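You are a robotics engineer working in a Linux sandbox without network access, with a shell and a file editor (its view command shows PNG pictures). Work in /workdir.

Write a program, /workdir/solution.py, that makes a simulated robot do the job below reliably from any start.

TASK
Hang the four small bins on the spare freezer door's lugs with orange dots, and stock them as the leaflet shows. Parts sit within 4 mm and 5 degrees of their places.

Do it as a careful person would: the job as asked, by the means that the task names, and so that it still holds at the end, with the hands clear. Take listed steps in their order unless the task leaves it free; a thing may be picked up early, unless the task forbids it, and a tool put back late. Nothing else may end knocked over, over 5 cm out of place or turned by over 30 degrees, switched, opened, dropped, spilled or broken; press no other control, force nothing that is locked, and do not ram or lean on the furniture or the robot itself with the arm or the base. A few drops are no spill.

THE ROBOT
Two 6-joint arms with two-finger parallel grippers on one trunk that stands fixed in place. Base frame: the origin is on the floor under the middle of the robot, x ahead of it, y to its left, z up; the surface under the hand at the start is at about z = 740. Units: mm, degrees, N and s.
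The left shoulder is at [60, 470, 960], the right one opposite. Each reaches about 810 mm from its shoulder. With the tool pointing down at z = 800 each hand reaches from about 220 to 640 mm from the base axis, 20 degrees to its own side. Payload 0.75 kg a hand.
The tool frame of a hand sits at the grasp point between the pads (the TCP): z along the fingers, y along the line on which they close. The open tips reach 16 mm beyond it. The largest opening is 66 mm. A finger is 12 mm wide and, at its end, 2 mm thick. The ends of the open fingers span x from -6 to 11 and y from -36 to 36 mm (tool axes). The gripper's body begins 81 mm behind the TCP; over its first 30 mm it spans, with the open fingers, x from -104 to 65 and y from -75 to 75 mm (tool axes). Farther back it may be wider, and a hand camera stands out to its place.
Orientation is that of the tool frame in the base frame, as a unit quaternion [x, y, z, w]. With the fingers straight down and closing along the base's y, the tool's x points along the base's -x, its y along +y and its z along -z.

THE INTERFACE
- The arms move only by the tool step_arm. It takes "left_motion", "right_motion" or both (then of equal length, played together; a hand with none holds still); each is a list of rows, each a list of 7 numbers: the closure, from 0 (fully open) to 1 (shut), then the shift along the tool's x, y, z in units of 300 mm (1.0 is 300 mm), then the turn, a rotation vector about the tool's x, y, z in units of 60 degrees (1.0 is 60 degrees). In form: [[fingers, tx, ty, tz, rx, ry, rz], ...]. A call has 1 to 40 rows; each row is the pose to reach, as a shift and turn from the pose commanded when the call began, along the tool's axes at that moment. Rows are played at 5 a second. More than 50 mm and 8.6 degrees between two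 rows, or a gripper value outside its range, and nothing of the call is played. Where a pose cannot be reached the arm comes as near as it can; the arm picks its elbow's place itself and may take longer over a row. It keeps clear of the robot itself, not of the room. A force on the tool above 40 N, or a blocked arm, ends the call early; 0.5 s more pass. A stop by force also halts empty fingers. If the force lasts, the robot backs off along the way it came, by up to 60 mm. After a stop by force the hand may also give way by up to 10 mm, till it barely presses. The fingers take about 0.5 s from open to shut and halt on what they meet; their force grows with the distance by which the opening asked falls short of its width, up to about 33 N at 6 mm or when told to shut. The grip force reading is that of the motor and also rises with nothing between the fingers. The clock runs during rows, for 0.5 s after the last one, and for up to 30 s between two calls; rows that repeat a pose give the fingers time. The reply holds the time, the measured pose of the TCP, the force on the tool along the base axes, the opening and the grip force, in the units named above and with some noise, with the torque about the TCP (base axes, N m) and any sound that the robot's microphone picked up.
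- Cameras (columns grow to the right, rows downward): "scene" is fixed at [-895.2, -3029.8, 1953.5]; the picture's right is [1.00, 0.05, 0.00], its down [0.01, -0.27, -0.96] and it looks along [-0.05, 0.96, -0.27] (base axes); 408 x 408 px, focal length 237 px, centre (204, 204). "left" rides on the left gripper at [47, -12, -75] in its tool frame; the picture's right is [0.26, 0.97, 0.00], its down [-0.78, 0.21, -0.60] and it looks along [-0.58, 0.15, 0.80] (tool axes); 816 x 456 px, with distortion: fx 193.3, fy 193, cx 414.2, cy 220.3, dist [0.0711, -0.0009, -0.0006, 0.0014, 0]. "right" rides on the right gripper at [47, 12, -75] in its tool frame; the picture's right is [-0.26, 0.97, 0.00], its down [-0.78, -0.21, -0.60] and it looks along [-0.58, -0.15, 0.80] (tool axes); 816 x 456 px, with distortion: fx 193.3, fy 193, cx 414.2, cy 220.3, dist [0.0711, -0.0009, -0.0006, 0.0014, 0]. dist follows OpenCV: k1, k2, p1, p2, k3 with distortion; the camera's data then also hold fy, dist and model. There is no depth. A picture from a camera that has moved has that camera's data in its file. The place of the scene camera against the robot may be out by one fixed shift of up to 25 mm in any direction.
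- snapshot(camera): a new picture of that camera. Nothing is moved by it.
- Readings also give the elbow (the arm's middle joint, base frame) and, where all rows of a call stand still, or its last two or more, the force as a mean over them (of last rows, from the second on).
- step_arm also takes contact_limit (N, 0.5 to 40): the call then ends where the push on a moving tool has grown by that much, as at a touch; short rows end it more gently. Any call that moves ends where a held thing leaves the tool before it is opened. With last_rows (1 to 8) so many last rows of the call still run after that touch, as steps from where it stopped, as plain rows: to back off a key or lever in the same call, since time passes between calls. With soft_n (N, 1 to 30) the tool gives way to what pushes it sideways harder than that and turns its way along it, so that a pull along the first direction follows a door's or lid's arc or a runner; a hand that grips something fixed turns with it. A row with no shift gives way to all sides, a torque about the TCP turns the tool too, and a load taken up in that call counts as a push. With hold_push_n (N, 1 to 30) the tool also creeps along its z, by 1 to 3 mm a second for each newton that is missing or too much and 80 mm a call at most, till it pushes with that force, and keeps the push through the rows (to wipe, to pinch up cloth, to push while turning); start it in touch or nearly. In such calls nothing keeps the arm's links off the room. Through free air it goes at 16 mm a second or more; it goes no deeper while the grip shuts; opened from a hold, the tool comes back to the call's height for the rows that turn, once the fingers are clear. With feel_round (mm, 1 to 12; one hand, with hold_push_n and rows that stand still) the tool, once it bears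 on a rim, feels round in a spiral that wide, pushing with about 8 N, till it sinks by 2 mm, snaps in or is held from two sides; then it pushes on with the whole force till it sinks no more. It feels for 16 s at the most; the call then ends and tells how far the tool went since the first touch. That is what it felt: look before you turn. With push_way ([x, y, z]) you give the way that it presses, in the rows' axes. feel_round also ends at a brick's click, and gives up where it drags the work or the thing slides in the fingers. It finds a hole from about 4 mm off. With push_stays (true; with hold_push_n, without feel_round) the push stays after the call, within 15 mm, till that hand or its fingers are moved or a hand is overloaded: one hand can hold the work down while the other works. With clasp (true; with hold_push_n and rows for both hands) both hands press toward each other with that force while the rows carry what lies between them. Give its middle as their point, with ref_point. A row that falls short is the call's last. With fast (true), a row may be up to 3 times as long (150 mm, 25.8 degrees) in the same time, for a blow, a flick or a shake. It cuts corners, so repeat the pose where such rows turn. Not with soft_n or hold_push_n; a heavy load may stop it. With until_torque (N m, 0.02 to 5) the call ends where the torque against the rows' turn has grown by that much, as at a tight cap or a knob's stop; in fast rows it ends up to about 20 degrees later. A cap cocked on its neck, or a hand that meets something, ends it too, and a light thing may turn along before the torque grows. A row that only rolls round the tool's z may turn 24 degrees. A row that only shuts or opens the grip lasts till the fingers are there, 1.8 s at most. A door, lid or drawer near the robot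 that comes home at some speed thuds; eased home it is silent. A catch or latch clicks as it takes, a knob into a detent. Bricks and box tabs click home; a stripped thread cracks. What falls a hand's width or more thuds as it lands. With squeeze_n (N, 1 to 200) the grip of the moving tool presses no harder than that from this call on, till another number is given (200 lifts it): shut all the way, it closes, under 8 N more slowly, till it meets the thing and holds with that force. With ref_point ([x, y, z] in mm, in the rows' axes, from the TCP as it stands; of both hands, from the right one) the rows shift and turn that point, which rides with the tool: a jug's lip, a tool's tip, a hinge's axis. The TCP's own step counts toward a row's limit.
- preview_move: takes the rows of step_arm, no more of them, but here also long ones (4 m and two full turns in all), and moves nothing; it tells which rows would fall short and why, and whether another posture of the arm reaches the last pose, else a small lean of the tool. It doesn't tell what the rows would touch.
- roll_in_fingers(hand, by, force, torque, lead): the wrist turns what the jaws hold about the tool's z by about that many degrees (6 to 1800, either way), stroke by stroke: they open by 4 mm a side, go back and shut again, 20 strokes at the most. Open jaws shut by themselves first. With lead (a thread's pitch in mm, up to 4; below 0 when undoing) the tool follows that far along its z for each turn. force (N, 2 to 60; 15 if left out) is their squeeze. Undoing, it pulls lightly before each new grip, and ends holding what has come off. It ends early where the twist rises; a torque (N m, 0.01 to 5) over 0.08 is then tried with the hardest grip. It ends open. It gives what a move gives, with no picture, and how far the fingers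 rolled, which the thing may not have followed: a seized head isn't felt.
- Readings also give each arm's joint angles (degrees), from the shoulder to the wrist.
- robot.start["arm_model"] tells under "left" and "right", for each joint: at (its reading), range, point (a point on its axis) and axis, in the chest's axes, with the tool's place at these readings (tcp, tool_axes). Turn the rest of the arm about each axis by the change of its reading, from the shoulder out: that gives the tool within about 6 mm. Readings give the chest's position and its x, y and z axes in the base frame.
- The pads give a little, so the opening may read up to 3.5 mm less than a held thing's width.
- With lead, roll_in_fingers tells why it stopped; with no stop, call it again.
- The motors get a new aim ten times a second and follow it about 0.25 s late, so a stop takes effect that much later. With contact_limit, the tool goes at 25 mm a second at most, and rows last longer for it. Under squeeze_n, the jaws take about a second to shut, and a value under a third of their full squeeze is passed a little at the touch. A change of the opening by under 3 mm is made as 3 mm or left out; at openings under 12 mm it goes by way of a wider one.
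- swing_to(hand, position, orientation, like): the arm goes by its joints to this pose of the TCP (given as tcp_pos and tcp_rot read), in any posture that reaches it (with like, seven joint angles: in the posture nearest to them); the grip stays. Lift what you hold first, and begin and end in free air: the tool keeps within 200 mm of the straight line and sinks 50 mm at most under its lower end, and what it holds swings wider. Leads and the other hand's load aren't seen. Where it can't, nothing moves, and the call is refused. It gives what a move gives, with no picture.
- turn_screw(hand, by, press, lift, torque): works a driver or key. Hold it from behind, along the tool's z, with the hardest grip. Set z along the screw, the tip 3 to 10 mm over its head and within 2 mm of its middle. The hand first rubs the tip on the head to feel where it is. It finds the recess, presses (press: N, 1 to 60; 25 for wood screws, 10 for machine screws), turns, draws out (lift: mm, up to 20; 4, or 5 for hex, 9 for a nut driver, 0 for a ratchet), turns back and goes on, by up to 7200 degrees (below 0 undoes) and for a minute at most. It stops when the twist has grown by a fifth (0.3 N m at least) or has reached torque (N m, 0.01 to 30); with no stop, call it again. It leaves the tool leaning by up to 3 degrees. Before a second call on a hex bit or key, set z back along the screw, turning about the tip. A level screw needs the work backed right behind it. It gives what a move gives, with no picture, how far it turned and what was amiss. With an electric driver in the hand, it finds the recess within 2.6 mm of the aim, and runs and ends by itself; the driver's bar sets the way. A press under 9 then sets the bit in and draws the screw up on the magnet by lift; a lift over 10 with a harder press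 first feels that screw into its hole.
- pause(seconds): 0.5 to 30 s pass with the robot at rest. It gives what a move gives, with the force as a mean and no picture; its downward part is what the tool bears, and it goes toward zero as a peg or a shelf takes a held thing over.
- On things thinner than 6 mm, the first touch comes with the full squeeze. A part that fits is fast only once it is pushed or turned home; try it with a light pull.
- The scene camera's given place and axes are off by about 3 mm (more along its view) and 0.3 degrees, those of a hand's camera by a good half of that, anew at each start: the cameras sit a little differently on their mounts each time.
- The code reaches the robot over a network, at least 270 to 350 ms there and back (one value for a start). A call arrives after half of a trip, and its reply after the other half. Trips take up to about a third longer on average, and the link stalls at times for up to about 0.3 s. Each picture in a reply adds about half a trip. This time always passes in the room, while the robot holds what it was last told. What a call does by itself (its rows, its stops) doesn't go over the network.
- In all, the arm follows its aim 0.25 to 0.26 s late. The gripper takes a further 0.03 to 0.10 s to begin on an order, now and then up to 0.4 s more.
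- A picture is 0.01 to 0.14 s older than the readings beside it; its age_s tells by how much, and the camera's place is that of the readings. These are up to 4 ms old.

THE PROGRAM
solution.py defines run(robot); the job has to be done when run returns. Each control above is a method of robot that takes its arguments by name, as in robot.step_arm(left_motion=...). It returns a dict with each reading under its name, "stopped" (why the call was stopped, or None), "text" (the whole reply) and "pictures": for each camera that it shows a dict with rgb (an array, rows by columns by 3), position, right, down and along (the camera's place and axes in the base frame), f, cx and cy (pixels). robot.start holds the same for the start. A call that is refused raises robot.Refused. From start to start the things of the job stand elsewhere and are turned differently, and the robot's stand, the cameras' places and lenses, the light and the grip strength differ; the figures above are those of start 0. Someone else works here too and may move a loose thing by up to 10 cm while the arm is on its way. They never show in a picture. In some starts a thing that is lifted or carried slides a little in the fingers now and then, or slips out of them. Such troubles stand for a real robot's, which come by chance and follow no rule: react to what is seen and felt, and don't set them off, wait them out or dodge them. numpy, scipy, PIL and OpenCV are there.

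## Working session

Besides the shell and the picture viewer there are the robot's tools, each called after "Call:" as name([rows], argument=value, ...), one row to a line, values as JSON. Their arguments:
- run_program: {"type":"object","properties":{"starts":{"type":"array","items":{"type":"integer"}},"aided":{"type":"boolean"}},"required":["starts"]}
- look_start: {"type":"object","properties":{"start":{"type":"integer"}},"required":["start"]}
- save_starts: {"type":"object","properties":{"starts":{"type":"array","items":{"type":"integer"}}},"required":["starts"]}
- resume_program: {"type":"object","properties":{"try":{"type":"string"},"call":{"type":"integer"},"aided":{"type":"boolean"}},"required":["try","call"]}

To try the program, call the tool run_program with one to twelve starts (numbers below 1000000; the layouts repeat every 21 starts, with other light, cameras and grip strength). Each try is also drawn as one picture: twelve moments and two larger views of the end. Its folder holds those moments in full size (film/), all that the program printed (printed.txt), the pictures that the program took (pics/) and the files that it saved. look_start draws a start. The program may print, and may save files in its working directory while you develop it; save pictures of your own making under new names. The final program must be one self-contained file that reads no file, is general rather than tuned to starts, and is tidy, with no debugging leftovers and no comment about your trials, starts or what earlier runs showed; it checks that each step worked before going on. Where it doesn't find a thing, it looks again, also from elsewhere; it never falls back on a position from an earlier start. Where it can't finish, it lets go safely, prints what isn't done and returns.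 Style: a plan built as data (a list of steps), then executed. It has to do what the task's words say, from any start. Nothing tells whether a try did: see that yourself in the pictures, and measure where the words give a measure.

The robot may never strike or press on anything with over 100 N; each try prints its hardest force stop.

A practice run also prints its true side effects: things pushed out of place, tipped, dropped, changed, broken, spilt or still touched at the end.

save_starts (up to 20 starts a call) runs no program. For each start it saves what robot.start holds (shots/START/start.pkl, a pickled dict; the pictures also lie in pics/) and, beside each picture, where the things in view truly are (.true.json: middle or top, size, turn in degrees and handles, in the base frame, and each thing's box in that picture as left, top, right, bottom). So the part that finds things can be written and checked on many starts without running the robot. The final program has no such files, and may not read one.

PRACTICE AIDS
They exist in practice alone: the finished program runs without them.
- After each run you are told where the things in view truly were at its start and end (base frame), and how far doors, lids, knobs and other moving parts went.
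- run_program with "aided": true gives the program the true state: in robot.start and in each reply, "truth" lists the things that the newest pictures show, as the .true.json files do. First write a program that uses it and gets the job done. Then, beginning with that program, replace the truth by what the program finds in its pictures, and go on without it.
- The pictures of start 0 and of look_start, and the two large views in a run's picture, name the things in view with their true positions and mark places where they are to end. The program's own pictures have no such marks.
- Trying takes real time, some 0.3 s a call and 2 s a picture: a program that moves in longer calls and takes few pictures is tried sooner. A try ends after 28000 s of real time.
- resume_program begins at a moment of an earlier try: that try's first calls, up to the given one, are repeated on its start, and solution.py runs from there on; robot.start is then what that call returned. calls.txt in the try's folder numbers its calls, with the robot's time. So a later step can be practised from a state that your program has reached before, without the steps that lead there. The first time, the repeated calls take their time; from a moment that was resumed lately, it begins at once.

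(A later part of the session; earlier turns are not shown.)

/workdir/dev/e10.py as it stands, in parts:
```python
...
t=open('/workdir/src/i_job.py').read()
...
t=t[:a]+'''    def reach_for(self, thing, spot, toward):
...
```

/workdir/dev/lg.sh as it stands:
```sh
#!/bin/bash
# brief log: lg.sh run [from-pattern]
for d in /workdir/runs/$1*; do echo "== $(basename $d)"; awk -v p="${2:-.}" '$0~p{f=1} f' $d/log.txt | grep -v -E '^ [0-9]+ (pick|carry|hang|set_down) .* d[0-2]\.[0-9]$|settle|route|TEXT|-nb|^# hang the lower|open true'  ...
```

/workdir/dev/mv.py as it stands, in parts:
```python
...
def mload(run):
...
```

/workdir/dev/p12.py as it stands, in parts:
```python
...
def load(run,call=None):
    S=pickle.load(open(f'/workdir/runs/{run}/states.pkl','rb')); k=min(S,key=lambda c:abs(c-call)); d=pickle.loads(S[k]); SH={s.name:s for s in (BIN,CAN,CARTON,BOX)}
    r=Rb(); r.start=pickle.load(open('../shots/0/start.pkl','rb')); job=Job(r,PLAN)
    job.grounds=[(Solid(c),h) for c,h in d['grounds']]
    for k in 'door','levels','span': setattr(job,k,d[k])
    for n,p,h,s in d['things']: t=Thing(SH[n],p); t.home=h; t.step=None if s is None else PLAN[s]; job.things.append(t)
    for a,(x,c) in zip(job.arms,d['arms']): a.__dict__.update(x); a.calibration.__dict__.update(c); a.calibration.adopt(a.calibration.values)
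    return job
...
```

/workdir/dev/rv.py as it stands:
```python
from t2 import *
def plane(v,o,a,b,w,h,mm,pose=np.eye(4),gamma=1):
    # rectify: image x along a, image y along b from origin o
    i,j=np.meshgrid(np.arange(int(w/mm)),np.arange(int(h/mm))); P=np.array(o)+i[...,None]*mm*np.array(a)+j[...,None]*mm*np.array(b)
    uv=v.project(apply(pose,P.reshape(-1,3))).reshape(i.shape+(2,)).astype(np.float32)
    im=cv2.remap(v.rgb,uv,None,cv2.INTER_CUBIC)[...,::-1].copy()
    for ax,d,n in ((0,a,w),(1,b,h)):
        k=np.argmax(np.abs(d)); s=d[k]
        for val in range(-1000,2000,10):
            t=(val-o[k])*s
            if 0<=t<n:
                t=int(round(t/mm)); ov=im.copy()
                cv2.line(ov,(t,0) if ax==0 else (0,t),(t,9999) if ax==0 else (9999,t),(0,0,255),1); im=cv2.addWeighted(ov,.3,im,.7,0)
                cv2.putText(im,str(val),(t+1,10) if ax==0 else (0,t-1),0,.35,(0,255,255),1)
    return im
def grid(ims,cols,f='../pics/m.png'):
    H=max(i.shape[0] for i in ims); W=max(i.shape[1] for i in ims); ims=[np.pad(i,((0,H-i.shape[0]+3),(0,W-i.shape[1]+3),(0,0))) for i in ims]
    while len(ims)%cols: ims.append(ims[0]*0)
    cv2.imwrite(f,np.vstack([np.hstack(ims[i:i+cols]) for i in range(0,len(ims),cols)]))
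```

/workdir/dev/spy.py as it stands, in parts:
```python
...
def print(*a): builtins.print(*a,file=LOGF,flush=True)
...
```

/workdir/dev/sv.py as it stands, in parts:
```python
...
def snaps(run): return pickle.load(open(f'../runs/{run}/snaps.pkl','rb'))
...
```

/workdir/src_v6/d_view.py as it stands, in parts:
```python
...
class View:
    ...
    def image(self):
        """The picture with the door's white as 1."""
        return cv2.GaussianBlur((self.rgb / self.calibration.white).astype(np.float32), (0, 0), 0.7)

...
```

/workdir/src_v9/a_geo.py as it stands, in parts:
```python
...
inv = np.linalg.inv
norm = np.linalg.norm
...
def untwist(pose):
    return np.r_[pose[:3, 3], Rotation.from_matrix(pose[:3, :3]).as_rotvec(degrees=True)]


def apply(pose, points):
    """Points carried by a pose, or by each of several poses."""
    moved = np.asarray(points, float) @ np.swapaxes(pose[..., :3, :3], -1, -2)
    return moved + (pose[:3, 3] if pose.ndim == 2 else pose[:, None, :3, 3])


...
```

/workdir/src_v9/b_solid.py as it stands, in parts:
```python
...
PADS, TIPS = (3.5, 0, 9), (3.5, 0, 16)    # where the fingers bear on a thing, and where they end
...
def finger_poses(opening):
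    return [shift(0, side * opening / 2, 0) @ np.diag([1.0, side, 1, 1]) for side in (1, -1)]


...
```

Call:
run_program(starts=[0,2,3,6], aided=true)

```text
start 0: the program ran to its end; ended at 2197 s after 745 calls; force stops 0; side effects: none; picture: runs/039_start0/film.png
truly, at the start (base frame, mm): small door bin middle [397.0, 451.0, 774.0], turned -90.0 degrees; small door bin middle [397.0, 239.0, 774.0], turned -90.0 degrees; small door bin middle [503.0, 451.0, 774.0], turned -90.0 degrees; small door bin middle [503.0, 239.0, 774.0], turned -90.0 degrees; peach nectar can middle [399.0, 35.0, 793.0], turned -110.0 degrees; peach nectar can middle [399.0, -49.0, 793.0], turned -85.0 degrees; peach nectar can middle [410.0, -142.0, 793.0], turned 116.0 degrees; lemon ice carton middle [399.0, -233.0, 790.0], turned -87.0 degrees; lemon ice carton middle [475.0, -233.0, 790.0], turned 76.0 degrees; freeze pop box middle [499.0, -35.0, 793.0], turned -88.0 degrees; blue t-shirt middle [490.0, -495.0, 779.0], its own corners (two of the hem, then the upper outer ends) [[409.0, -490.0, 746.0], [485.0, -472.0, 745.0], [506.0, -593.0, 745.0], [429.0, -422.0, 747.0]], the middle of its top edge [582.0, -548.0, 746.0], 17% lying open; white tub middle [481.0, -505.0, 777.0], turned -90.0 degrees
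truly, at the end (base frame, mm): small door bin middle [397.0, 451.0, 774.0], turned -90.0 degrees; small door bin middle [627.0, 221.0, 1002.0], turned -90.0 degrees; small door bin middle [503.0, 451.0, 774.0], turned -90.0 degrees; small door bin middle [503.0, 238.0, 774.0], turned -87.0 degrees; peach nectar can middle [399.0, 35.0, 793.0], turned -110.0 degrees; peach nectar can middle [399.0, -49.0, 793.0], turned -85.0 degrees; peach nectar can middle [410.0, -142.0, 793.0], turned 116.0 degrees; lemon ice carton middle [399.0, -233.0, 790.0], turned -87.0 degrees; lemon ice carton middle [475.0, -233.0, 790.0], turned 76.0 degrees; freeze pop box middle [488.0, 183.0, 827.0], turned -87.0 degrees; stock tray middle [451.0, -105.0, 747.0], turned -90.0 degrees; blue t-shirt middle [490.0, -495.0, 779.0], its own corners (two of the hem, then the upper outer ends) [[409.0, -490.0, 746.0], [485.0, -472.0, 745.0], [506.0, -593.0, 745.0], [429.0, -422.0, 747.0]], the middle of its top edge [582.0, -548.0, 746.0], 17% lying open; white tub middle [481.0, -505.0, 777.0], turned -90.0 degrees; bin tray middle [451.0, 345.0, 747.0], turned -90.0 degrees

start 2: the program ran to its end; ended at 527 s after 219 calls; force stops 0; side effects: none; picture: runs/039_start2/film.png
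truly, at the start (base frame, mm): small door bin middle [397.0, 451.0, 774.0], turned -90.0 degrees; small door bin middle [397.0, 239.0, 774.0], turned -90.0 degrees; small door bin middle [503.0, 451.0, 774.0], turned -90.0 degrees; small door bin middle [503.0, 239.0, 774.0], turned -90.0 degrees; peach nectar can middle [399.0, 35.0, 793.0], turned -110.0 degrees; peach nectar can middle [399.0, -49.0, 793.0], turned -85.0 degrees; peach nectar can middle [624.0, -194.0, 789.0], turned -89.0 degrees; lemon ice carton middle [399.0, -233.0, 790.0], turned -87.0 degrees; lemon ice carton middle [488.0, -234.0, 790.0], turned 29.0 degrees; freeze pop box middle [499.0, -35.0, 793.0], turned -88.0 degrees; blue t-shirt middle [490.0, -495.0, 779.0], its own corners (two of the hem, then the upper outer ends) [[409.0, -490.0, 746.0], [485.0, -472.0, 745.0], [506.0, -593.0, 745.0], [429.0, -422.0, 747.0]], the middle of its top edge [582.0, -548.0, 746.0], 17% lying open; white tub middle [481.0, -505.0, 777.0], turned -90.0 degrees
truly, at the end (base frame, mm): small door bin middle [627.0, 222.0, 1002.0], turned -90.0 degrees; small door bin middle [503.0, 451.0, 774.0], turned -90.0 degrees; small door bin middle [503.0, 239.0, 774.0], turned -90.0 degrees; peach nectar can middle [399.0, 35.0, 793.0], turned -110.0 degrees; peach nectar can middle [399.0, -49.0, 793.0], turned -85.0 degrees; peach nectar can middle [624.0, -194.0, 789.0], turned -89.0 degrees; lemon ice carton middle [399.0, -233.0, 790.0], turned -87.0 degrees; lemon ice carton middle [488.0, -234.0, 790.0], turned 29.0 degrees; freeze pop box middle [639.0, 220.0, 1025.0], turned -91.0 degrees; spare freezer door middle [685.0, 116.0, 981.0], turned -90.0 degrees; bin tray middle [451.0, 345.0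, 747.0], turned -90.0 degrees; blue t-shirt middle [490.0, -495.0, 779.0], its own corners (two of the hem, then the upper outer ends) [[409.0, -490.0, 746.0], [485.0, -472.0, 745.0], [506.0, -593.0, 745.0], [429.0, -422.0, 747.0]], the middle of its top edge [582.0, -548.0, 746.0], 17% lying open; white tub middle [481.0, -505.0, 777.0], turned -90.0 degrees

start 3: the program ran to its end; ended at 1684 s after 640 calls; force stops 0; side effects: none; picture: runs/039_start3/film.png
truly, at the start (base frame, mm): small door bin middle [397.0, 451.0, 774.0], turned -90.0 degrees; small door bin middle [397.0, 239.0, 774.0], turned -90.0 degrees; small door bin middle [503.0, 451.0, 774.0], turned -90.0 degrees; small door bin middle [503.0, 239.0, 774.0], turned -90.0 degrees; peach nectar can middle [416.0, 29.0, 793.0], turned 111.0 degrees; peach nectar can middle [391.0, -63.0, 793.0], turned -84.0 degrees; peach nectar can middle [376.0, -161.0, 793.0], turned -92.0 degrees; lemon ice carton middle [395.0, -247.0, 790.0], turned -86.0 degrees; lemon ice carton middle [488.0, -201.0, 790.0], turned 5.0 degrees; freeze pop box middle [491.0, -46.0, 793.0], turned -87.0 degrees; blue t-shirt middle [490.0, -495.0, 779.0], its own corners (two of the hem, then the upper outer ends) [[409.0, -490.0, 746.0], [485.0, -472.0, 745.0], [506.0, -593.0, 745.0], [429.0, -422.0, 747.0]], the middle of its top edge [582.0, -548.0, 746.0], 17% lying open; white tub middle [481.0, -505.0, 777.0], turned -90.0 degrees
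truly, at the end (base frame, mm): small door bin middle [627.0, 9.0, 867.0], turned -90.0 degrees; small door bin middle [503.0, 239.0, 774.0], turned -90.0 degrees; peach nectar can middle [416.0, 29.0, 793.0], turned 111.0 degrees; peach nectar can middle [391.0, -63.0, 793.0], turned -84.0 degrees; peach nectar can middle [377.0, -161.0, 793.0], turned -92.0 degrees; lemon ice carton middle [631.0, 55.0, 887.0], turned 91.0 degrees; lemon ice carton middle [634.0, -38.0, 887.0], turned 89.0 degrees; freeze pop box middle [491.0, -46.0, 793.0], turned -87.0 degrees; spare freezer door middle [685.0, 116.0, 981.0], turned -90.0 degrees; stock tray middle [445.0, -118.0, 747.0], turned -89.0 degrees; bin tray middle [451.0, 345.0, 747.0], turned -90.0 degrees; blue t-shirt middle [490.0, -495.0, 779.0], its own corners (two of the hem, then the upper outer ends) [[409.0, -490.0, 746.0], [485.0, -472.0, 745.0], [506.0, -593.0, 745.0], [429.0, -422.0, 747.0]], the middle of its top edge [582.0, -548.0, 746.0], 17% lying open; white tub middle [481.0, -505.0, 777.0], turned -90.0 degrees

start 6: the program ran to its end; ended at 481 s after 168 calls; force stops 0; side effects: none; picture: runs/039_start6/film.png
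truly, at the start (base frame, mm): small door bin middle [397.0, 451.0, 774.0], turned -90.0 degrees; small door bin middle [397.0, 239.0, 774.0], turned -90.0 degrees; small door bin middle [503.0, 451.0, 774.0], turned -90.0 degrees; small door bin middle [503.0, 239.0, 774.0], turned -90.0 degrees; peach nectar can middle [395.0, 23.0, 793.0], turned -109.0 degrees; peach nectar can middle [396.0, -61.0, 793.0], turned -84.0 degrees; lemon ice carton middle [398.0, -245.0, 790.0], turned -86.0 degrees; lemon ice carton middle [501.0, -229.0, 790.0], turned -177.0 degrees; freeze pop box middle [496.0, -45.0, 793.0], turned -87.0 degrees; blue t-shirt middle [490.0, -495.0, 779.0], its own corners (two of the hem, then the upper outer ends) [[409.0, -490.0, 746.0], [485.0, -472.0, 745.0], [506.0, -593.0, 745.0], [429.0, -422.0, 747.0]], the middle of its top edge [582.0, -548.0, 746.0], 17% lying open; white tub middle [481.0, -505.0, 777.0], turned -90.0 degrees
truly, at the end (base frame, mm): small door bin middle [627.0, 8.0, 867.0], turned -90.0 degrees; small door bin middle [503.0, 239.0, 774.0], turned -90.0 degrees; peach nectar can middle [395.0, 23.0, 793.0], turned -109.0 degrees; peach nectar can middle [396.0, -61.0, 793.0], turned -84.0 degrees; peach nectar can middle [622.0, -231.0, 789.0], turned 156.0 degrees; lemon ice carton middle [637.0, 49.0, 887.0], turned 88.0 degrees; lemon ice carton middle [501.0, -229.0, 790.0], turned -177.0 degrees; freeze pop box middle [496.0, -45.0, 793.0], turned -87.0 degrees; spare freezer door middle [685.0, 116.0, 981.0], turned -90.0 degrees; stock tray middle [449.0, -116.0, 747.0], turned -89.0 degrees; bin tray middle [451.0, 345.0, 747.0], turned -90.0 degrees; blue t-shirt middle [490.0, -495.0, 779.0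], its own corners (two of the hem, then the upper outer ends) [[409.0, -490.0, 746.0], [485.0, -472.0, 745.0], [506.0, -593.0, 745.0], [429.0, -422.0, 747.0]], the middle of its top edge [582.0, -548.0, 746.0], 17% lying open; white tub middle [481.0, -505.0, 777.0], turned -90.0 degrees
```

```bash
cd /workdir; for s in 2 6; do N=34 W=140 dev/lg.sh 039_start$s '^# stand'; done
```

```text
== 039_start2
# stand the box in the upper left bin t57 call24
 move left v1.2 from[499. -35.] hd2 tcp[ -4. -1. 103.] z[ 0.2 -0.4 -0.9] x[ 0.1 0.9 -0.4]
 down true[ 614. 225. 1027.] yaw0 tilt12/7 err[-0.6 -0.4 0.2] dy-0.1 tilt10.6 j3 50
 WATCH 49 box [ 627. 225. 1025.] -90.0 2 13
 51 check true[ 627. 225. 1025.] yaw0 tilt2/1 err[-0.4 0.8 0.4] dy-0.3 tilt2.0 e0.91 n68 op64.7 d3.9
 shove left v11.5 cost0.5 z [ 0.6 0. -0.8] x [0.8 0. 0.6] stroke [ 1.4 -5.6 0. ]
 54 reach_for true[ 627. 225. 1025.] yaw0 tilt2/1 err[-0.4 0. -0. ] dy-0.2 tilt1.4 e0.95 n80 op64.7 d0.9
 draw [ 1.1 -3.9 0. ] press14 calls6 made [ 1.2 -4.9 -1.6]
 67 check true[ 629. 220. 1025.] yaw0 tilt2/1 err[-0. 0.3 -0.3] dy-0.5 tilt0.9 e0.89 n80 op65.7 d3.1
## box 9 (0, -3) want [ 629. 217.3 1024.7]
 shove left v11.5 cost0.5 z [ 0.6 0. -0.8] x [0.8 0. 0.6] stroke [ 0. -4.5 0. ]
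 70 reach_for true[ 629. 220. 1025.] yaw0 tilt2/1 err[-0.5 0.3 0.1] dy-0.5 tilt0.8 e0.88 n78 op65.7 d0.6
 draw [ 0.4 -4. 0. ] press14 calls7 made [ 0.8 -4.2 -2.5]
 84 check true[ 630. 217. 1025.] yaw0 tilt2/2 err[-0.2 -0.4 -0.2] dy-0.8 tilt0.9 e0.90 n78 op66.0 d1.9
 => left [-0.9 0.7 -0. ] yaw-0.8 t41
## box 9 (0, 3) want [ 629.8 219.6 1024.8]
 shove left v11.3 cost0.5 z [ 0.6 0. -0.8] x [0.8 0. 0.6] stroke [0. 4.5 0. ]
 87 reach_for true[ 630. 217. 1025.] yaw0 tilt2/2 err[ 0. 0.1 -0.2] dy-0.7 tilt1.0 e0.88 n78 op66.0 d0.5
 draw [-0.2 3.5 0. ] press14 calls7 made [-0.6 3.1 -1.7]
 101 check true[ 630. 220. 1025.] yaw0 tilt2/1 err[-0.4 0.4 0.4] dy-0.7 tilt0.8 e0.89 n79 op65.7 d1.6
 => left [ 0.3 -0.8 -0. ] yaw-0.7 t44
## box 9 (6, 0) want [ 635.6 220.4 1025.4]
 shove left v11.6 cost0.0 z [ 0.6 0. -0.8] x [0.8 0. 0.6] stroke [9. 0. 0.]
 104 reach_for true[ 630. 220. 1025.] yaw0 tilt2/1 err[ 0.7 0.7 -0.2] dy-0.5 tilt2.0 e0.94 n109 op65.7 d1.5
 108 nudge true[ 632. 220. 1025.] yaw-1 tilt0/0 err[0.9 0.7 0.4] dy0.1 tilt1.3 e0.66 n84 op0.0 d2.3
 110 nudge true[ 635. 220. 1025.] yaw-1 tilt0/0 err[0.5 0.7 0.2] dy0.5 tilt0.7 e0.91 n74 op0.0 d2.6
 114 check true[ 635. 220. 1025.] yaw-1 tilt2/2 err[0.4 0.7 0.3] dy0.3 tilt1.9 e0.91 n102 op66.0 d1.2
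 => left [ 0.2 -0.3 0. ] yaw-0.7 t26
## box 9 (-6, 0) want [ 629.4 220.7 1025.3]
 shove left v10.5 cost1.5 z [ 0.8 0. -0.6] x [0.6 0. 0.8] stroke [-9. 0. 0.]
 117 reach_for true[ 635. 220. 1025.] yaw-1 tilt2/2 err[0.5 0.4 0.4] dy0.4 tilt2.0 e0.90 n64 op66.0 d0.4
 draw [-7.1 0.3 0. ] press14 calls3 made [-8.9 -2.6 -1. ]
 129 check true[ 635. 220. 1025.] yaw-1 tilt2/2 err[0.2 0.5 0.6] dy0.4 tilt2.0 e0.92 n66 op65.8 d4.0
 => left [-5.9 0.2 -0. ] yaw-0.6 t37
== 039_start6
# stand the left carton in the lower right bin t82 call30
 move right v-30.3 from[ 398. -245.] hd-176 tcp[ -4. -16. 96.] z[ 0.2 0.7 -0.7] x[ 0.2 -0.7 -0.7]
 45 carry true[566. 50. 956.] yaw0 tilt24/11 err[-1.3 -0.1 -0.5] dy0.1 tilt24.2 e0.89 n38 op41.2 d4.9
 down true[618. 50. 890.] yaw-2 tilt17/9 err[-2.1 0.7 -0.2] dy1.4 tilt17.6 j3 29
 WATCH 59 carton [637. 50. 887.] 88.0 2 23
 61 check true[637. 50. 887.] yaw-2 tilt2/2 err[-1.3 -0.1 0.2] dy0.5 tilt2.0 e0.92 n99 op64.4 d2.0
 shove left v9.9 cost2.0 z [ 0.8 -0.1 -0.6] x [ 0.6 -0.1 0.8] stroke [-12.2 1. 0. ]
 66 reach_for true[637. 50. 887.] yaw-2 tilt2/2 err[-0.1 -0.1 0.2] dy0.7 tilt1.8 e0.92 n108 op66.0 d1.3
 draw [-10.4 0.7 -0. ] press11 calls3 made [-11.8 -4.1 -0. ]
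 76 check true[637. 50. 887.] yaw-2 tilt2/2 err[0.2 0.2 0.3] dy0.7 tilt2.0 e0.86 n113 op65.7 d6.9
 shove left v9.7 cost2.0 z [ 0.8 -0.1 -0.6] x [ 0.6 -0.1 0.8] stroke [-14.6 0.4 0. ]
 79 reach_for true[637. 50. 887.] yaw-2 tilt2/2 err[0.3 0. 0.1] dy0.7 tilt1.9 e0.92 n107 op65.7 d0.3
 draw [-13.3 0.6 -0. ] press12 calls3 made [-14.6 -2.1 0. ]
 89 check true[637. 49. 887.] yaw-2 tilt2/2 err[0.2 1.1 0.2] dy0.8 tilt2.0 e0.84 n140 op66.0 d6.8
 shove left v9.7 cost2.0 z [ 0.8 -0.1 -0.6] x [ 0.6 -0.1 0.8] stroke [-14.6 0.6 0. ]
 92 reach_for true[637. 49. 887.] yaw-2 tilt2/2 err[0.4 0.9 0.2] dy0.7 tilt2.0 e0.90 n107 op66.0 d0.3
 draw [-14.9 0.9 -0. ] press13 calls3 made [-16.7 -3.1 -1. ]
 102 check true[637. 49. 887.] yaw-2 tilt2/2 err[0.2 1.2 0.4] dy0.7 tilt2.0 e0.85 n135 op65.7 d6.8
 shove left v9.7 cost2.0 z [ 0.8 -0.1 -0.6] x [ 0.6 -0.1 0.8] stroke [-14.6 0.5 0. ]
 105 reach_for true[637. 49. 887.] yaw-2 tilt2/2 err[0.3 1.1 0.1] dy0.7 tilt1.9 e0.91 n107 op65.7 d0.3
 draw [-14.8 0.6 -0. ] press14 calls3 made [-18.3 -4.6 -6.6]
 115 check true[637. 49. 887.] yaw-2 tilt2/2 err[0.4 1.2 0.1] dy0.7 tilt2.0 e0.86 n131 op66.0 d7.0
 shove left v9.5 cost2.0 z [ 0.8 -0.1 -0.6] x [ 0.6 -0.1 0.8] stroke [-14.9 0.5 0. ]
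 118 reach_for true[637. 49. 887.] yaw-2 tilt2/2 err[0.1 1. 0.4] dy0.7 tilt1.9 e0.91 n105 op66.0 d0.5
 draw [-14.6 0.7 -0. ] press14 calls3 made [-17.2 -3.8 -0.3]
 128 check true[637. 49. 887.] yaw-2 tilt2/2 err[0.4 1. 0.3] dy0.7 tilt2.0 e0.86 n132 op65.7 d7.1
 shove left v9.5 cost2.5 z [ 0.8 -0.1 -0.5] x [ 0.5 -0.1 0.9] stroke [-14.9 0.7 0. ]
 131 reach_for true[637. 49. 887.] yaw-2 tilt2/2 err[0.4 1.2 0. ] dy0.7 tilt2.0 e0.87 n139 op65.7 d0.3
 draw [-14.9 0.6 -0. ] press14 calls3 made [-17.5 -5.3 -0.4]
 141 check true[637. 49. 887.] yaw-2 tilt2/2 err[0.5 1.1 0.4] dy0.7 tilt2.0 e0.86 n131 op66.0 d7.0
 shove left v9.5 cost2.5 z [ 0.8 -0.1 -0.5] x [ 0.5 -0.1 0.9] stroke [-15. 0.6 0. ]
 144 reach_for true[637. 49. 887.] yaw-2 tilt2/2 err[0.3 0.9 0.4] dy0.8 tilt2.0 e0.86 n141 op66.0 d0.3
 draw [-14.8 0.8 -0. ] press14 calls3 made [-17.6 -3.5 -3. ]
 154 check true[637. 49. 887.] yaw-2 tilt2/2 err[0.5 1.2 0.4] dy0.7 tilt2.0 e0.85 n134 op65.7 d7.1
```

```bash
cd /workdir; N=40 W=130 dev/lg.sh 039_start0 '^# stand'
```

```text
== 039_start0
# stand the box in the upper left bin t62 call27
 move left v1.2 from[499. -35.] hd2 tcp[ -4. -1. 103.] z[ 0.2 -0.4 -0.9] x[ 0.1 0.9 -0.4]
 STOP step_arm stopped in row 20 (left hand): the held thing left the tool; the commanded pose is now the measured one
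To stand the box in the upper left bin: the left arm was stopped: stopped in row 20 (left hand): the held thing left the tool; the
 WATCH 46 box [488. 183. 827.] -87.0 90 219
gauge [0. 0. 0.] door [685.0, 116.0, 981.0] levels [[0, 4], [1, 5]]
 find 7 views 8 things 11s
 WATCH 65 bin [503. 238. 774.] -87.0 0 213
 find 14 views 8 things 11s
 find 21 views 8 things 13s
To stand the box in the upper left bin: no loose box is in sight.
 find 14 views 8 things 12s
 find 21 views 8 things 12s
 find 7 views 8 things 12s
 find 14 views 8 things 13s
 find 7 views 8 things 10s
Traceback (most recent call last):
 File "solution.py", line 1900, in run
 for i in steps: job.perform(PLAN[i])
 ~~~~~~~~~~~^^^^^^^^^
 File "solution.py", line 1851, in perform
 q0(self,step)
 ~~^^^^^^^^^^^
 File "solution.py", line 1687, in perform
 raise Trouble(f"could not {step.words}")
<run_path>.Trouble: could not stand the box in the upper left bin

end 2196.2
```

```bash
cd /workdir; awk '/^# stand/{f=1} f' runs/039_start0/log.txt | head -12 | cut -c1-170; sed -n 36,44p runs/039_start0/calls.txt | cut -c1-150; awk '/^# stand/{f=1} f' runs/039_start2/log.txt | head -12 | cut -c1-170; grep -h -E "left the tool" runs/0[23]*/log.txt | grep STOP | cut -c1-60 | sort | uniq -c; grep -l "left the tool" runs/0[23]*/log.txt
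```

```text
# stand the box in the upper left bin t62 call27
  move left v1.2 from[499. -35.] hd2 tcp[ -4.  -1. 103.] z[ 0.2 -0.4 -0.9] x[ 0.1  0.9 -0.4]
 30 pick true[499. -35. 793.] yaw2 tilt0/0 err[-0.3  0.7  0. ] dyaw0.0 tilt0.0 e0.89 c0.81 n83 op65.5 d0.8
   settle 1 tries miss 1.5 [1.2 0.9 0.8] bias [-0.1 -0.1  0.5 -0.1 -0.3 -0.3]
 33 pick true[499. -35. 793.] yaw2 tilt0/0 err[-0.4  0.4  0.3] dyaw0.3 tilt0.1 e0.88 c0.77 n81 op65.5 d0.4
   settle 3 tries miss 0.7 [ 0.3  0.5 -0.3] bias [ 0.1  0.1  0.4 -0.  -0.5 -0.2]
 39 pick true[501. -35. 810.] yaw2 tilt2/2 err[-1.2 -0.   0.3] dyaw0.2 tilt0.8 e0.82 c0.78 n75 op45.9 d0.9
   STOP step_arm stopped in row 20 (left hand): the held thing left the tool; the commanded pose is now the measured one
   TEXT 41 ['heard: thud', 'stopped in row 20 (left hand): the held thing left the tool; the commanded pose is now the measured one']
To stand the box in the upper left bin: the left arm was stopped: stopped in row 20 (left hand): the held thing left the tool; the commanded pose is now the measured one.
   WATCH 46 box [488. 183. 827.] -87.0 90 219
gauge [0. 0. 0.] door [685.0, 116.0, 981.0] levels [[0, 4], [1, 5]]
36 84.0 s step_arm
37 87.1 s step_arm
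38 90.9 s step_arm
39 91.2 s snapshot
40 94.2 s step_arm
41 100.0 s step_arm
42 101.1 s swing_to
43 103.4 s step_arm
44 104.8 s step_arm
# stand the box in the upper left bin t57 call24
  move left v1.2 from[499. -35.] hd2 tcp[ -4.  -1. 103.] z[ 0.2 -0.4 -0.9] x[ 0.1  0.9 -0.4]
 27 pick true[499. -35. 793.] yaw2 tilt0/0 err[-0.1 -0.3  0.3] dyaw-0.1 tilt0.0 e0.91 c0.84 n85 op66.0 d0.5
   settle 0 tries miss 1.8 [ 1.  -0.6  4.5] bias [-0.   0.   0.1  0.2 -0.  -0.2]
 29 pick true[499. -35. 793.] yaw2 tilt0/0 err[-0.7  0.2  0.6] dyaw0.2 tilt0.2 e0.80 c0.78 n81 op66.0 d0.8
 32 pick true[500. -37. 818.] yaw2 tilt2/3 err[-0.4 -0.6 -0.3] dyaw-0.4 tilt1.2 e0.80 c0.76 n73 op46.0 d1.0
 35 carry true[ 568.  221. 1099.] yaw0 tilt17/10 err[-1.  -0.7  0.3] dyaw0.0 tilt15.6 e0.89 c0.82 n76 op46.0 d1.2
 38 set_down true[ 617.  223. 1035.] yaw0 tilt13/8 err[ 0.3  0.  -0.1] dyaw-0.4 tilt12.6 e0.84 c0.84 n77 op46.0 d1.4
   settle 6 tries miss 0.7 [ 0.9 -0.  -1.1] bias [ 0.1 -0.1  0.1 -0.1  0.  -0.1]
    down true[ 614.  225. 1027.] yaw0 tilt12/7 err[-0.6 -0.4  0.2] dyaw-0.1 tilt10.6 j3 50
   WATCH 49 box [ 627.  225. 1025.] -90.0 2 13
    open true[ 627.  225. 1025.] yaw0 tilt2/1 err[-13.1  -0.5   2.8] dyaw-0.0 tilt10.7 j3 50
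      2    STOP step_arm stopped in row 10 (left hand): the held thi
      1    STOP step_arm stopped in row 10 (right hand): the held th
      1    STOP step_arm stopped in row 11 (left hand): the held thi
      1    STOP step_arm stopped in row 12 (left hand): the held thi
      1    STOP step_arm stopped in row 13 (left hand): the held thi
      1    STOP step_arm stopped in row 14 (left hand): the held thi
      1    STOP step_arm stopped in row 15 (left hand): the held thi
      1    STOP step_arm stopped in row 20 (left hand): the held thi
      1    STOP step_arm stopped in row 5 (left hand): the held thin
      2    STOP step_arm stopped in row 6 (left hand): the held thin
      1    STOP step_arm stopped in row 6 (right hand): the held thi
      2    STOP step_arm stopped in row 8 (left hand): the held thin
      1    STOP step_arm stopped in row 9 (right hand): the held thi
runs/022_start12/log.txt
runs/027_start0/log.txt
runs/027_start12/log.txt
runs/028_start0/log.txt
runs/029_start12/log.txt
runs/029_start6/log.txt
runs/030_start16/log.txt
runs/030_start2/log.txt
runs/030_start5/log.txt
runs/032_start12/log.txt
runs/037_start5/log.txt
runs/037_start7/log.txt
runs/039_start0/log.txt
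```

```bash
cd /workdir; for r in $(grep -l "left the tool" runs/0[23]*/log.txt); do echo "== $r"; grep -n -B4 -A4 "STOP.*left the tool" $r | grep -E 'move|pick|carry|STOP|WATCH|^[0-9]+-#' | sed 's/ c0\.[0-9]*//; s/  */ /g; s/ err.*op/ op/; s/(.*//; s/ tcp.*//; s/^[0-9]*[-:]//; s/step_arm stopped in//' | tr '\n' '|' | cut -c1-420; echo; done
```

```text
== runs/022_start12/log.txt
 72 pick true[398. 16. 814.] yaw-78 tilt1/0 op48.4| 75 carry true[ 201. 556. 1214.] yaw-90 tilt77/-9 op48.4| STOP  row 14 |

== runs/027_start0/log.txt
 31 pick true[397. 239. 774.] yaw0 tilt0/0 op24.4 d0.4| 38 pick true[397. 239. 774.] yaw0 tilt0/0 op2.2 d1.5| 40 pick true[398. 240. 798.] yaw1 tilt1/3 op2.2 d0.7| STOP  row 5 | WATCH 45 bin [421. 235. 774.] -91.0 0 35| 45 carry true[421. 235. 774.] yaw-1 tilt0/0 op0.0 |

== runs/027_start12/log.txt
 move left v-0.6 from[499. 229.] hd0| 4 pick true[499. 229. 774.] yaw0 tilt0/0 op23.8 d0.6| 10 pick true[499. 229. 774.] yaw0 tilt0/0 op2.3 d0.4| STOP  row 11 | 16 carry true[499. 227. 774.] yaw0 tilt0/0 op0.0 |

== runs/028_start0/log.txt
# hang the lower right bin t223 call84| move left v-9.1 from[397. 255.] hd0| 88 pick true[397. 239. 774.] yaw0 tilt0/0 op24.4 d1.1| 94 pick true[397. 239. 774.] yaw0 tilt0/0 op2.2 d1.5| STOP  row 13 | WATCH 103 bin [303. 72. 963.] -110.0 25 278| WATCH 105 bin [374. 279. 962.] -126.0 16 191|

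== runs/029_start12/log.txt
 move left v-8.4 from[393. 230.] hd-0| 83 pick true[393. 230. 774.] yaw0 tilt0/0 op24.4 d1.3| 88 pick true[393. 231. 774.] yaw0 tilt0/0 op2.3 d0.7| 90 pick true[393. 231. 797.] yaw0 tilt1/4 op2.3 d1.0| STOP  row 8 | WATCH 97 bin [395. 236. 774.] -89.0 0 23| 415 pick true[637. 48. 889.] yaw-1 tilt11/6 op46.1 d10.1| STOP  row 15 | WATCH 428 carton [ 575. -130. 780.] 90.0 99 178|

== runs/029_start6/log.txt
 262 pick true[640. 47. 889.] yaw0 tilt8/6 op46.2 | STOP  row 10 | WATCH 270 carton [561. 37. 798.] -90.0 169 123| 375 pick true[635. 51. 887.] yaw0 tilt2/2 op66.0 d0.4| 379 pick true[639. 49. 888.] yaw0 tilt9/5 op46.9 | STOP  row 10 |

== runs/030_start16/log.txt
 125 pick true[399. -49. 793.] yaw5 tilt0/0 op66.0 d0.6| 131 pick true[399. -46. 813.] yaw6 tilt1/0 op48.8 d0.3| STOP  row 6 | WATCH 138 can [407. -56. 793.] -91.0 0 25|

== runs/030_start2/log.txt
 222 pick true[ 399. -233. 790.] yaw3 tilt0/0 op62.0 d0.9| 224 pick true[ 399. -233. 790.] yaw3 tilt0/0 op62.0 d0.7| 230 pick true[ 398. -234. 811.] yaw3 tilt1/1 op39.8 d0.9| STOP  row 6 | WATCH 238 carton [ 392. -234. 790.] -87.0 0 22|

== runs/030_start5/log.txt
 WATCH 391 bin [ 573. 18. 1046.] -92.0 13 20| 391 carry true[ 573. 18. 1046.] yaw-2 tilt13/44 op2.5 | STOP  row 12 | WATCH 399 bin [470. 300. 774.] 107.0 180 181|

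== runs/032_start12/log.txt
# stand the left carton in the lower right bin t85 call32| move right v-16.2 from[ 378. -217.] hd-111| 37 pick true[ 378. -217. 790.] yaw69 tilt0/0 op66.1 d0.6| 39 pick true[ 378. -217. 790.] yaw69 tilt0/0 op66.1 d1.0| STOP  row 10 |

== runs/037_start5/log.txt
 move right v-5.0 from[ 510. -175.] hd0| 334 pick true[ 511. -175. 790.] yaw0 tilt0/0 op65.5 d0.3| 337 pick true[ 511. -175. 790.] yaw0 tilt0/0 op65.5 d0.4| STOP  row 9 | move right v-5.1 from[ 509. -175.] hd1| 604 pick true[499. -35. 793.] yaw2 tilt0/0 op65.9 d0.8| 606 pick true[499. -35. 793.] yaw2 tilt0/0 op65.9 d0.6| 615 pick true[499. -35. 819.] yaw2 tilt1/2 op46.0 d1.4| STOP  row 8 | WATCH 622 box [512. -1. 798

== runs/037_start7/log.txt
 move left v-3.9 from[411. -83.] hd-70| 385 pick true[412. -83. 793.] yaw-15 tilt0/0 op65.9 d0.7| 387 pick true[412. -83. 793.] yaw-15 tilt0/0 op65.9 d0.5| 391 pick true[413. -85. 820.] yaw-15 tilt1/1 op48.5 d1.0| STOP  row 6 | WATCH 398 can [413. -88. 793.] -101.0 0 27|

== runs/039_start0/log.txt
 33 pick true[499. -35. 793.] yaw2 tilt0/0 op65.5 d0.4| 39 pick true[501. -35. 810.] yaw2 tilt2/2 op45.9 d0.9| STOP  row 20 | WATCH 46 box [488. 183. 827.] -87.0 90 219|
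```

```bash
cd /workdir; awk 'NR>=1' runs/037_start5/log.txt | grep -A9 -E '^ 615 pick' | sed 's/ c0\.[0-9]*//; s/  */ /g' | cut -c1-140; ls runs/039_start0/film runs/039_start0/pics | head -30; python3 - <<'EOF'
import pickle,numpy as np
np.set_printoptions(suppress=True,precision=1)
st,S=pickle.load(open('/workdir/runs/039_start0/snaps.pkl','rb'))
for s in S:
    if 38<=s['n']<=47: print(s['n'],s['hand'],s['prev']['t'],s['prev']['left_tcp_pos'],[ (t['centre'],t['tilt']) for t in s['truth'] if 'box' in t['name']])
EOF
grep -n -i -E "slid|slip" runs/039_start0/*.txt | head
```

```text
 615 pick true[499. -35. 819.] yaw2 tilt1/2 err[-1.4 -0.4 -0.1] dyaw-0.1 tilt0.4 e0.85 n74 op46.0 d1.4
 STOP step_arm stopped in row 8 (left hand): the held thing left the tool; the commanded pose is now the measured one
 TEXT 617 ['heard: thud', 'stopped in row 8 (left hand): the held thing left the tool; the commanded pose is now the measured one']
To stand the box in the upper left bin: the left arm was stopped: stopped in row 8 (left hand): the held thing left the tool; the commanded 
 WATCH 622 box [512. -1. 798.] -84.0 4 43
 find 7 views 10 things 3s
 box true[512. -1. 798.] yaw6 tilt4/10 err[-2.6 -0.8 2.8] dyaw-3.0 tilt0.0
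 move left v4.0 from[509. -2.] hd3 tcp[ -3. 4. 100.] z[ 0.2 -0.4 -0.9] x[-0.1 -0.9 0.4]
 640 pick true[512. -1. 798.] yaw6 tilt4/10 err[-0.9 1.1 1.6] dyaw-0.7 tilt0.0 e0.80 n100 op65.9 d2.8
 643 pick true[512. -1. 798.] yaw6 tilt4/10 err[-0.5 -0.2 1.5] dyaw0.1 tilt0.1 e0.68 n84 op65.9 d1.3
runs/039_start0/film:
00_0s.png
01_51s.png
02_111s.png
03_197s.png
04_321s.png
05_508s.png
06_700s.png
07_916s.png
08_1137s.png
09_1420s.png
10_1781s.png
11_2197s.png

runs/039_start0/pics:
000_left.json
000_left.png
000_right.json
000_right.png
000_scene.json
000_scene.png
005_left.json
005_left.png
009_left.json
009_left.png
011_left.json
011_left.png
016_left.json
016_left.png
026_left.json
39 left 90.9 [504.6, -26.2, 866.2] [([501.0, -35.0, 810.0], 2)]
46 left 110.7 [332.7, 179.8, 994.2] [([488.0, 183.0, 827.0], 90)]
```

```bash
cd /workdir/dev; cat mv.py | head -20; cat > k11.py <<'EOF'
from mv import *
# changes of the hold between successive in-hand measures
for run in sys.argv[1:]:
    last=None; out=[]; n=0
    for m in mload(run):
        if not m['held']: last=None; continue
        v=m['view']; hold=inv(v.tool)@m['pose']
        if last is not None:
            n+=m['tag']=='carry'
            P=np.array(PADS); a=apply(inv(last),P); b=apply(inv(hold),P); rot=untwist(inv(last)@hold)[3:]
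            if norm(b-a)>2.3 or norm(rot[:2])>3: out.append(f"{m['n']}{m['tag'][0]} {m['shape']} pads{(b-a).round(1)} rot{rot.round()}")
        last=hold
    print(run[2:],n,' | '.join(out))
EOF
python3 k11.py 037_start{0,2,5,6,7,17} 039_start{2,3,6}
```

```text
from t10 import *
from rv import grid
from i_job import *
import glob
View.rgb=property(lambda s:s.image)
SH={s.name:s for s in (BIN,CAN,CARTON,BOX)}
def mload(run):
    M=pickle.load(open(glob.glob(f'../runs/{run}/meas.pkl')[0],'rb'))
    for m in M:
        if isinstance(m['cal'],dict): c=object.__new__(Calibration); c.__dict__.update(m['cal']); c.adopt(c.values)
        else: c=CAL9[int(run.split('start')[1]),m['hand']]
        m['view']=View(dict(m['pic'],rgb=cv2.imdecode(m['pic']['rgb'],1)),c,m['opening']); m['sh']=SH[m['shape']]
        mid=apply(m['pose'],m['sh'].middle[:3,3]); ts=[t for t in true_things(m['truth']) if t.shape is m['sh']]
        m['true']=min(ts,key=lambda t:norm(t.raw['centre']-mid)) if ts else None
        m['screens']=[s.moved(m['door']) for s in DOOR[:6]]+[s.moved(p) for n,p in m['others'] if n!='bin' for s in SH[n].solids]
    return M
def show(m,k=1.5):
    im=draw(m['view'],m['sh'],m['guess'],k=k,col=(0,0,255)); im=draw(m['view'],m['sh'],m['pose'],im,k=k)
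    cv2.putText(im,f"{m['n']} {m['tag']}",(10,im.shape[0]-10),0,1,(255,255,255),2); return im
if __name__=='__main__':
7_start0 21 257s carton pads[0.4 0.3 1.3] rot[-0. -4.  0.] | 261c carton pads[0.2 0.3 2. ] rot[-3. -4. -0.] | 313s carton pads[0.4 0.4 1.2] rot[-0. -3.  0.] | 317c carton pads[0.2 0.4 1.9] rot[-2. -4.  0.] | 487c carton pads[-0.  -0.5  2.2] rot[-0. -3.  0.] | 681c bin pads[0.5 0.3 1.2] rot[ 3.  4. -0.]
7_start2 18 337s carton pads[0.4 0.  1.6] rot[ 0. -4. -0.] | 460c bin pads[-0.3 -0.3  2.4] rot[-1.  4. -0.] | 491c bin pads[1.2 0.2 3.3] rot[ 3.  1. -0.]
7_start5 18 80h bin pads[ 0.1  0.7 -1.6] rot[-1. -3.  0.] | 102c bin pads[ 0.3 -0.2  1.3] rot[2. 3. 1.] | 131c can pads[-1.7 -0.7 16.1] rot[-1.  2. -0.] | 472c bin pads[-0.6 -0.3  1.8] rot[-1.  5.  0.]
7_start6 8 
7_start7 17 611c bin pads[1.  0.2 3.6] rot[-0.  3. -0.] | 717c box pads[-0.1  0.9  2. ] rot[ 0. -4.  0.]
7_start17 15 72h bin pads[-0.1  0.3 -1. ] rot[ 0. -3.  0.] | 284c carton pads[0.6 0.4 2. ] rot[ 1. -7.  0.]
9_start2 2 
9_start3 4 56s carton pads[ 0.3 -0.7  0.8] rot[-0. -3.  0.] | 66c carton pads[ 0.5 -0.1  0.6] rot[ 2. -4.  1.]
9_start6 3 45c carton pads[ 0.6 -0.1  1.1] rot[ 1. -5. -0.]
```

```bash
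cd /workdir/dev; cat > k12.py <<'EOF'
from mv import *
ims=[]
for run,n in (('039_start0',39),('039_start2',32),('039_start2',35),('039_start2',38)):
    m=[m for m in mload(run) if m['n']==n][0]; v=m['view']; hold=inv(v.tool)@m['pose']
    out=[]
    for P in finger_poses(m['opening']):
        q=apply(inv(hold)@P,[(-2,0,16),(9,0,16)]); out.append((q-[0,0,98]).round(1).tolist())
    print(run,n,out,'cock %.1f'%np.degrees(np.arcsin(abs(inv(hold)[2,1]/np.hypot(inv(hold)[2,1],inv(hold)[0,1])))))
    ims.append(cv2.resize(v.image[180:420,240:600],None,fx=1.6,fy=1.6,interpolation=cv2.INTER_CUBIC))
cv2.imwrite('../pics/m.png',np.vstack([np.hstack(ims[:2]),np.hstack(ims[2:])])[...,::-1])
EOF
python3 k12.py
```

```text
039_start0 39 [[[22.4, -10.5, -0.6], [23.6, -0.6, -5.2]], [[-21.8, -10.6, -13.1], [-20.5, -0.7, -17.7]]] cock 15.8
039_start2 32 [[[22.1, -9.5, -1.7], [23.3, 0.4, -6.2]], [[-22.4, -9.7, -13.5], [-21.2, 0.3, -18.0]]] cock 14.8
039_start2 35 [[[21.8, -8.7, -1.4], [23.1, 1.3, -5.9]], [[-22.4, -8.7, -14.1], [-21.1, 1.2, -18.5]]] cock 16.0
039_start2 38 [[[21.9, -8.9, -1.6], [23.0, 1.1, -6.1]], [[-22.6, -9.0, -13.2], [-21.5, 1.0, -17.7]]] cock 14.6
```

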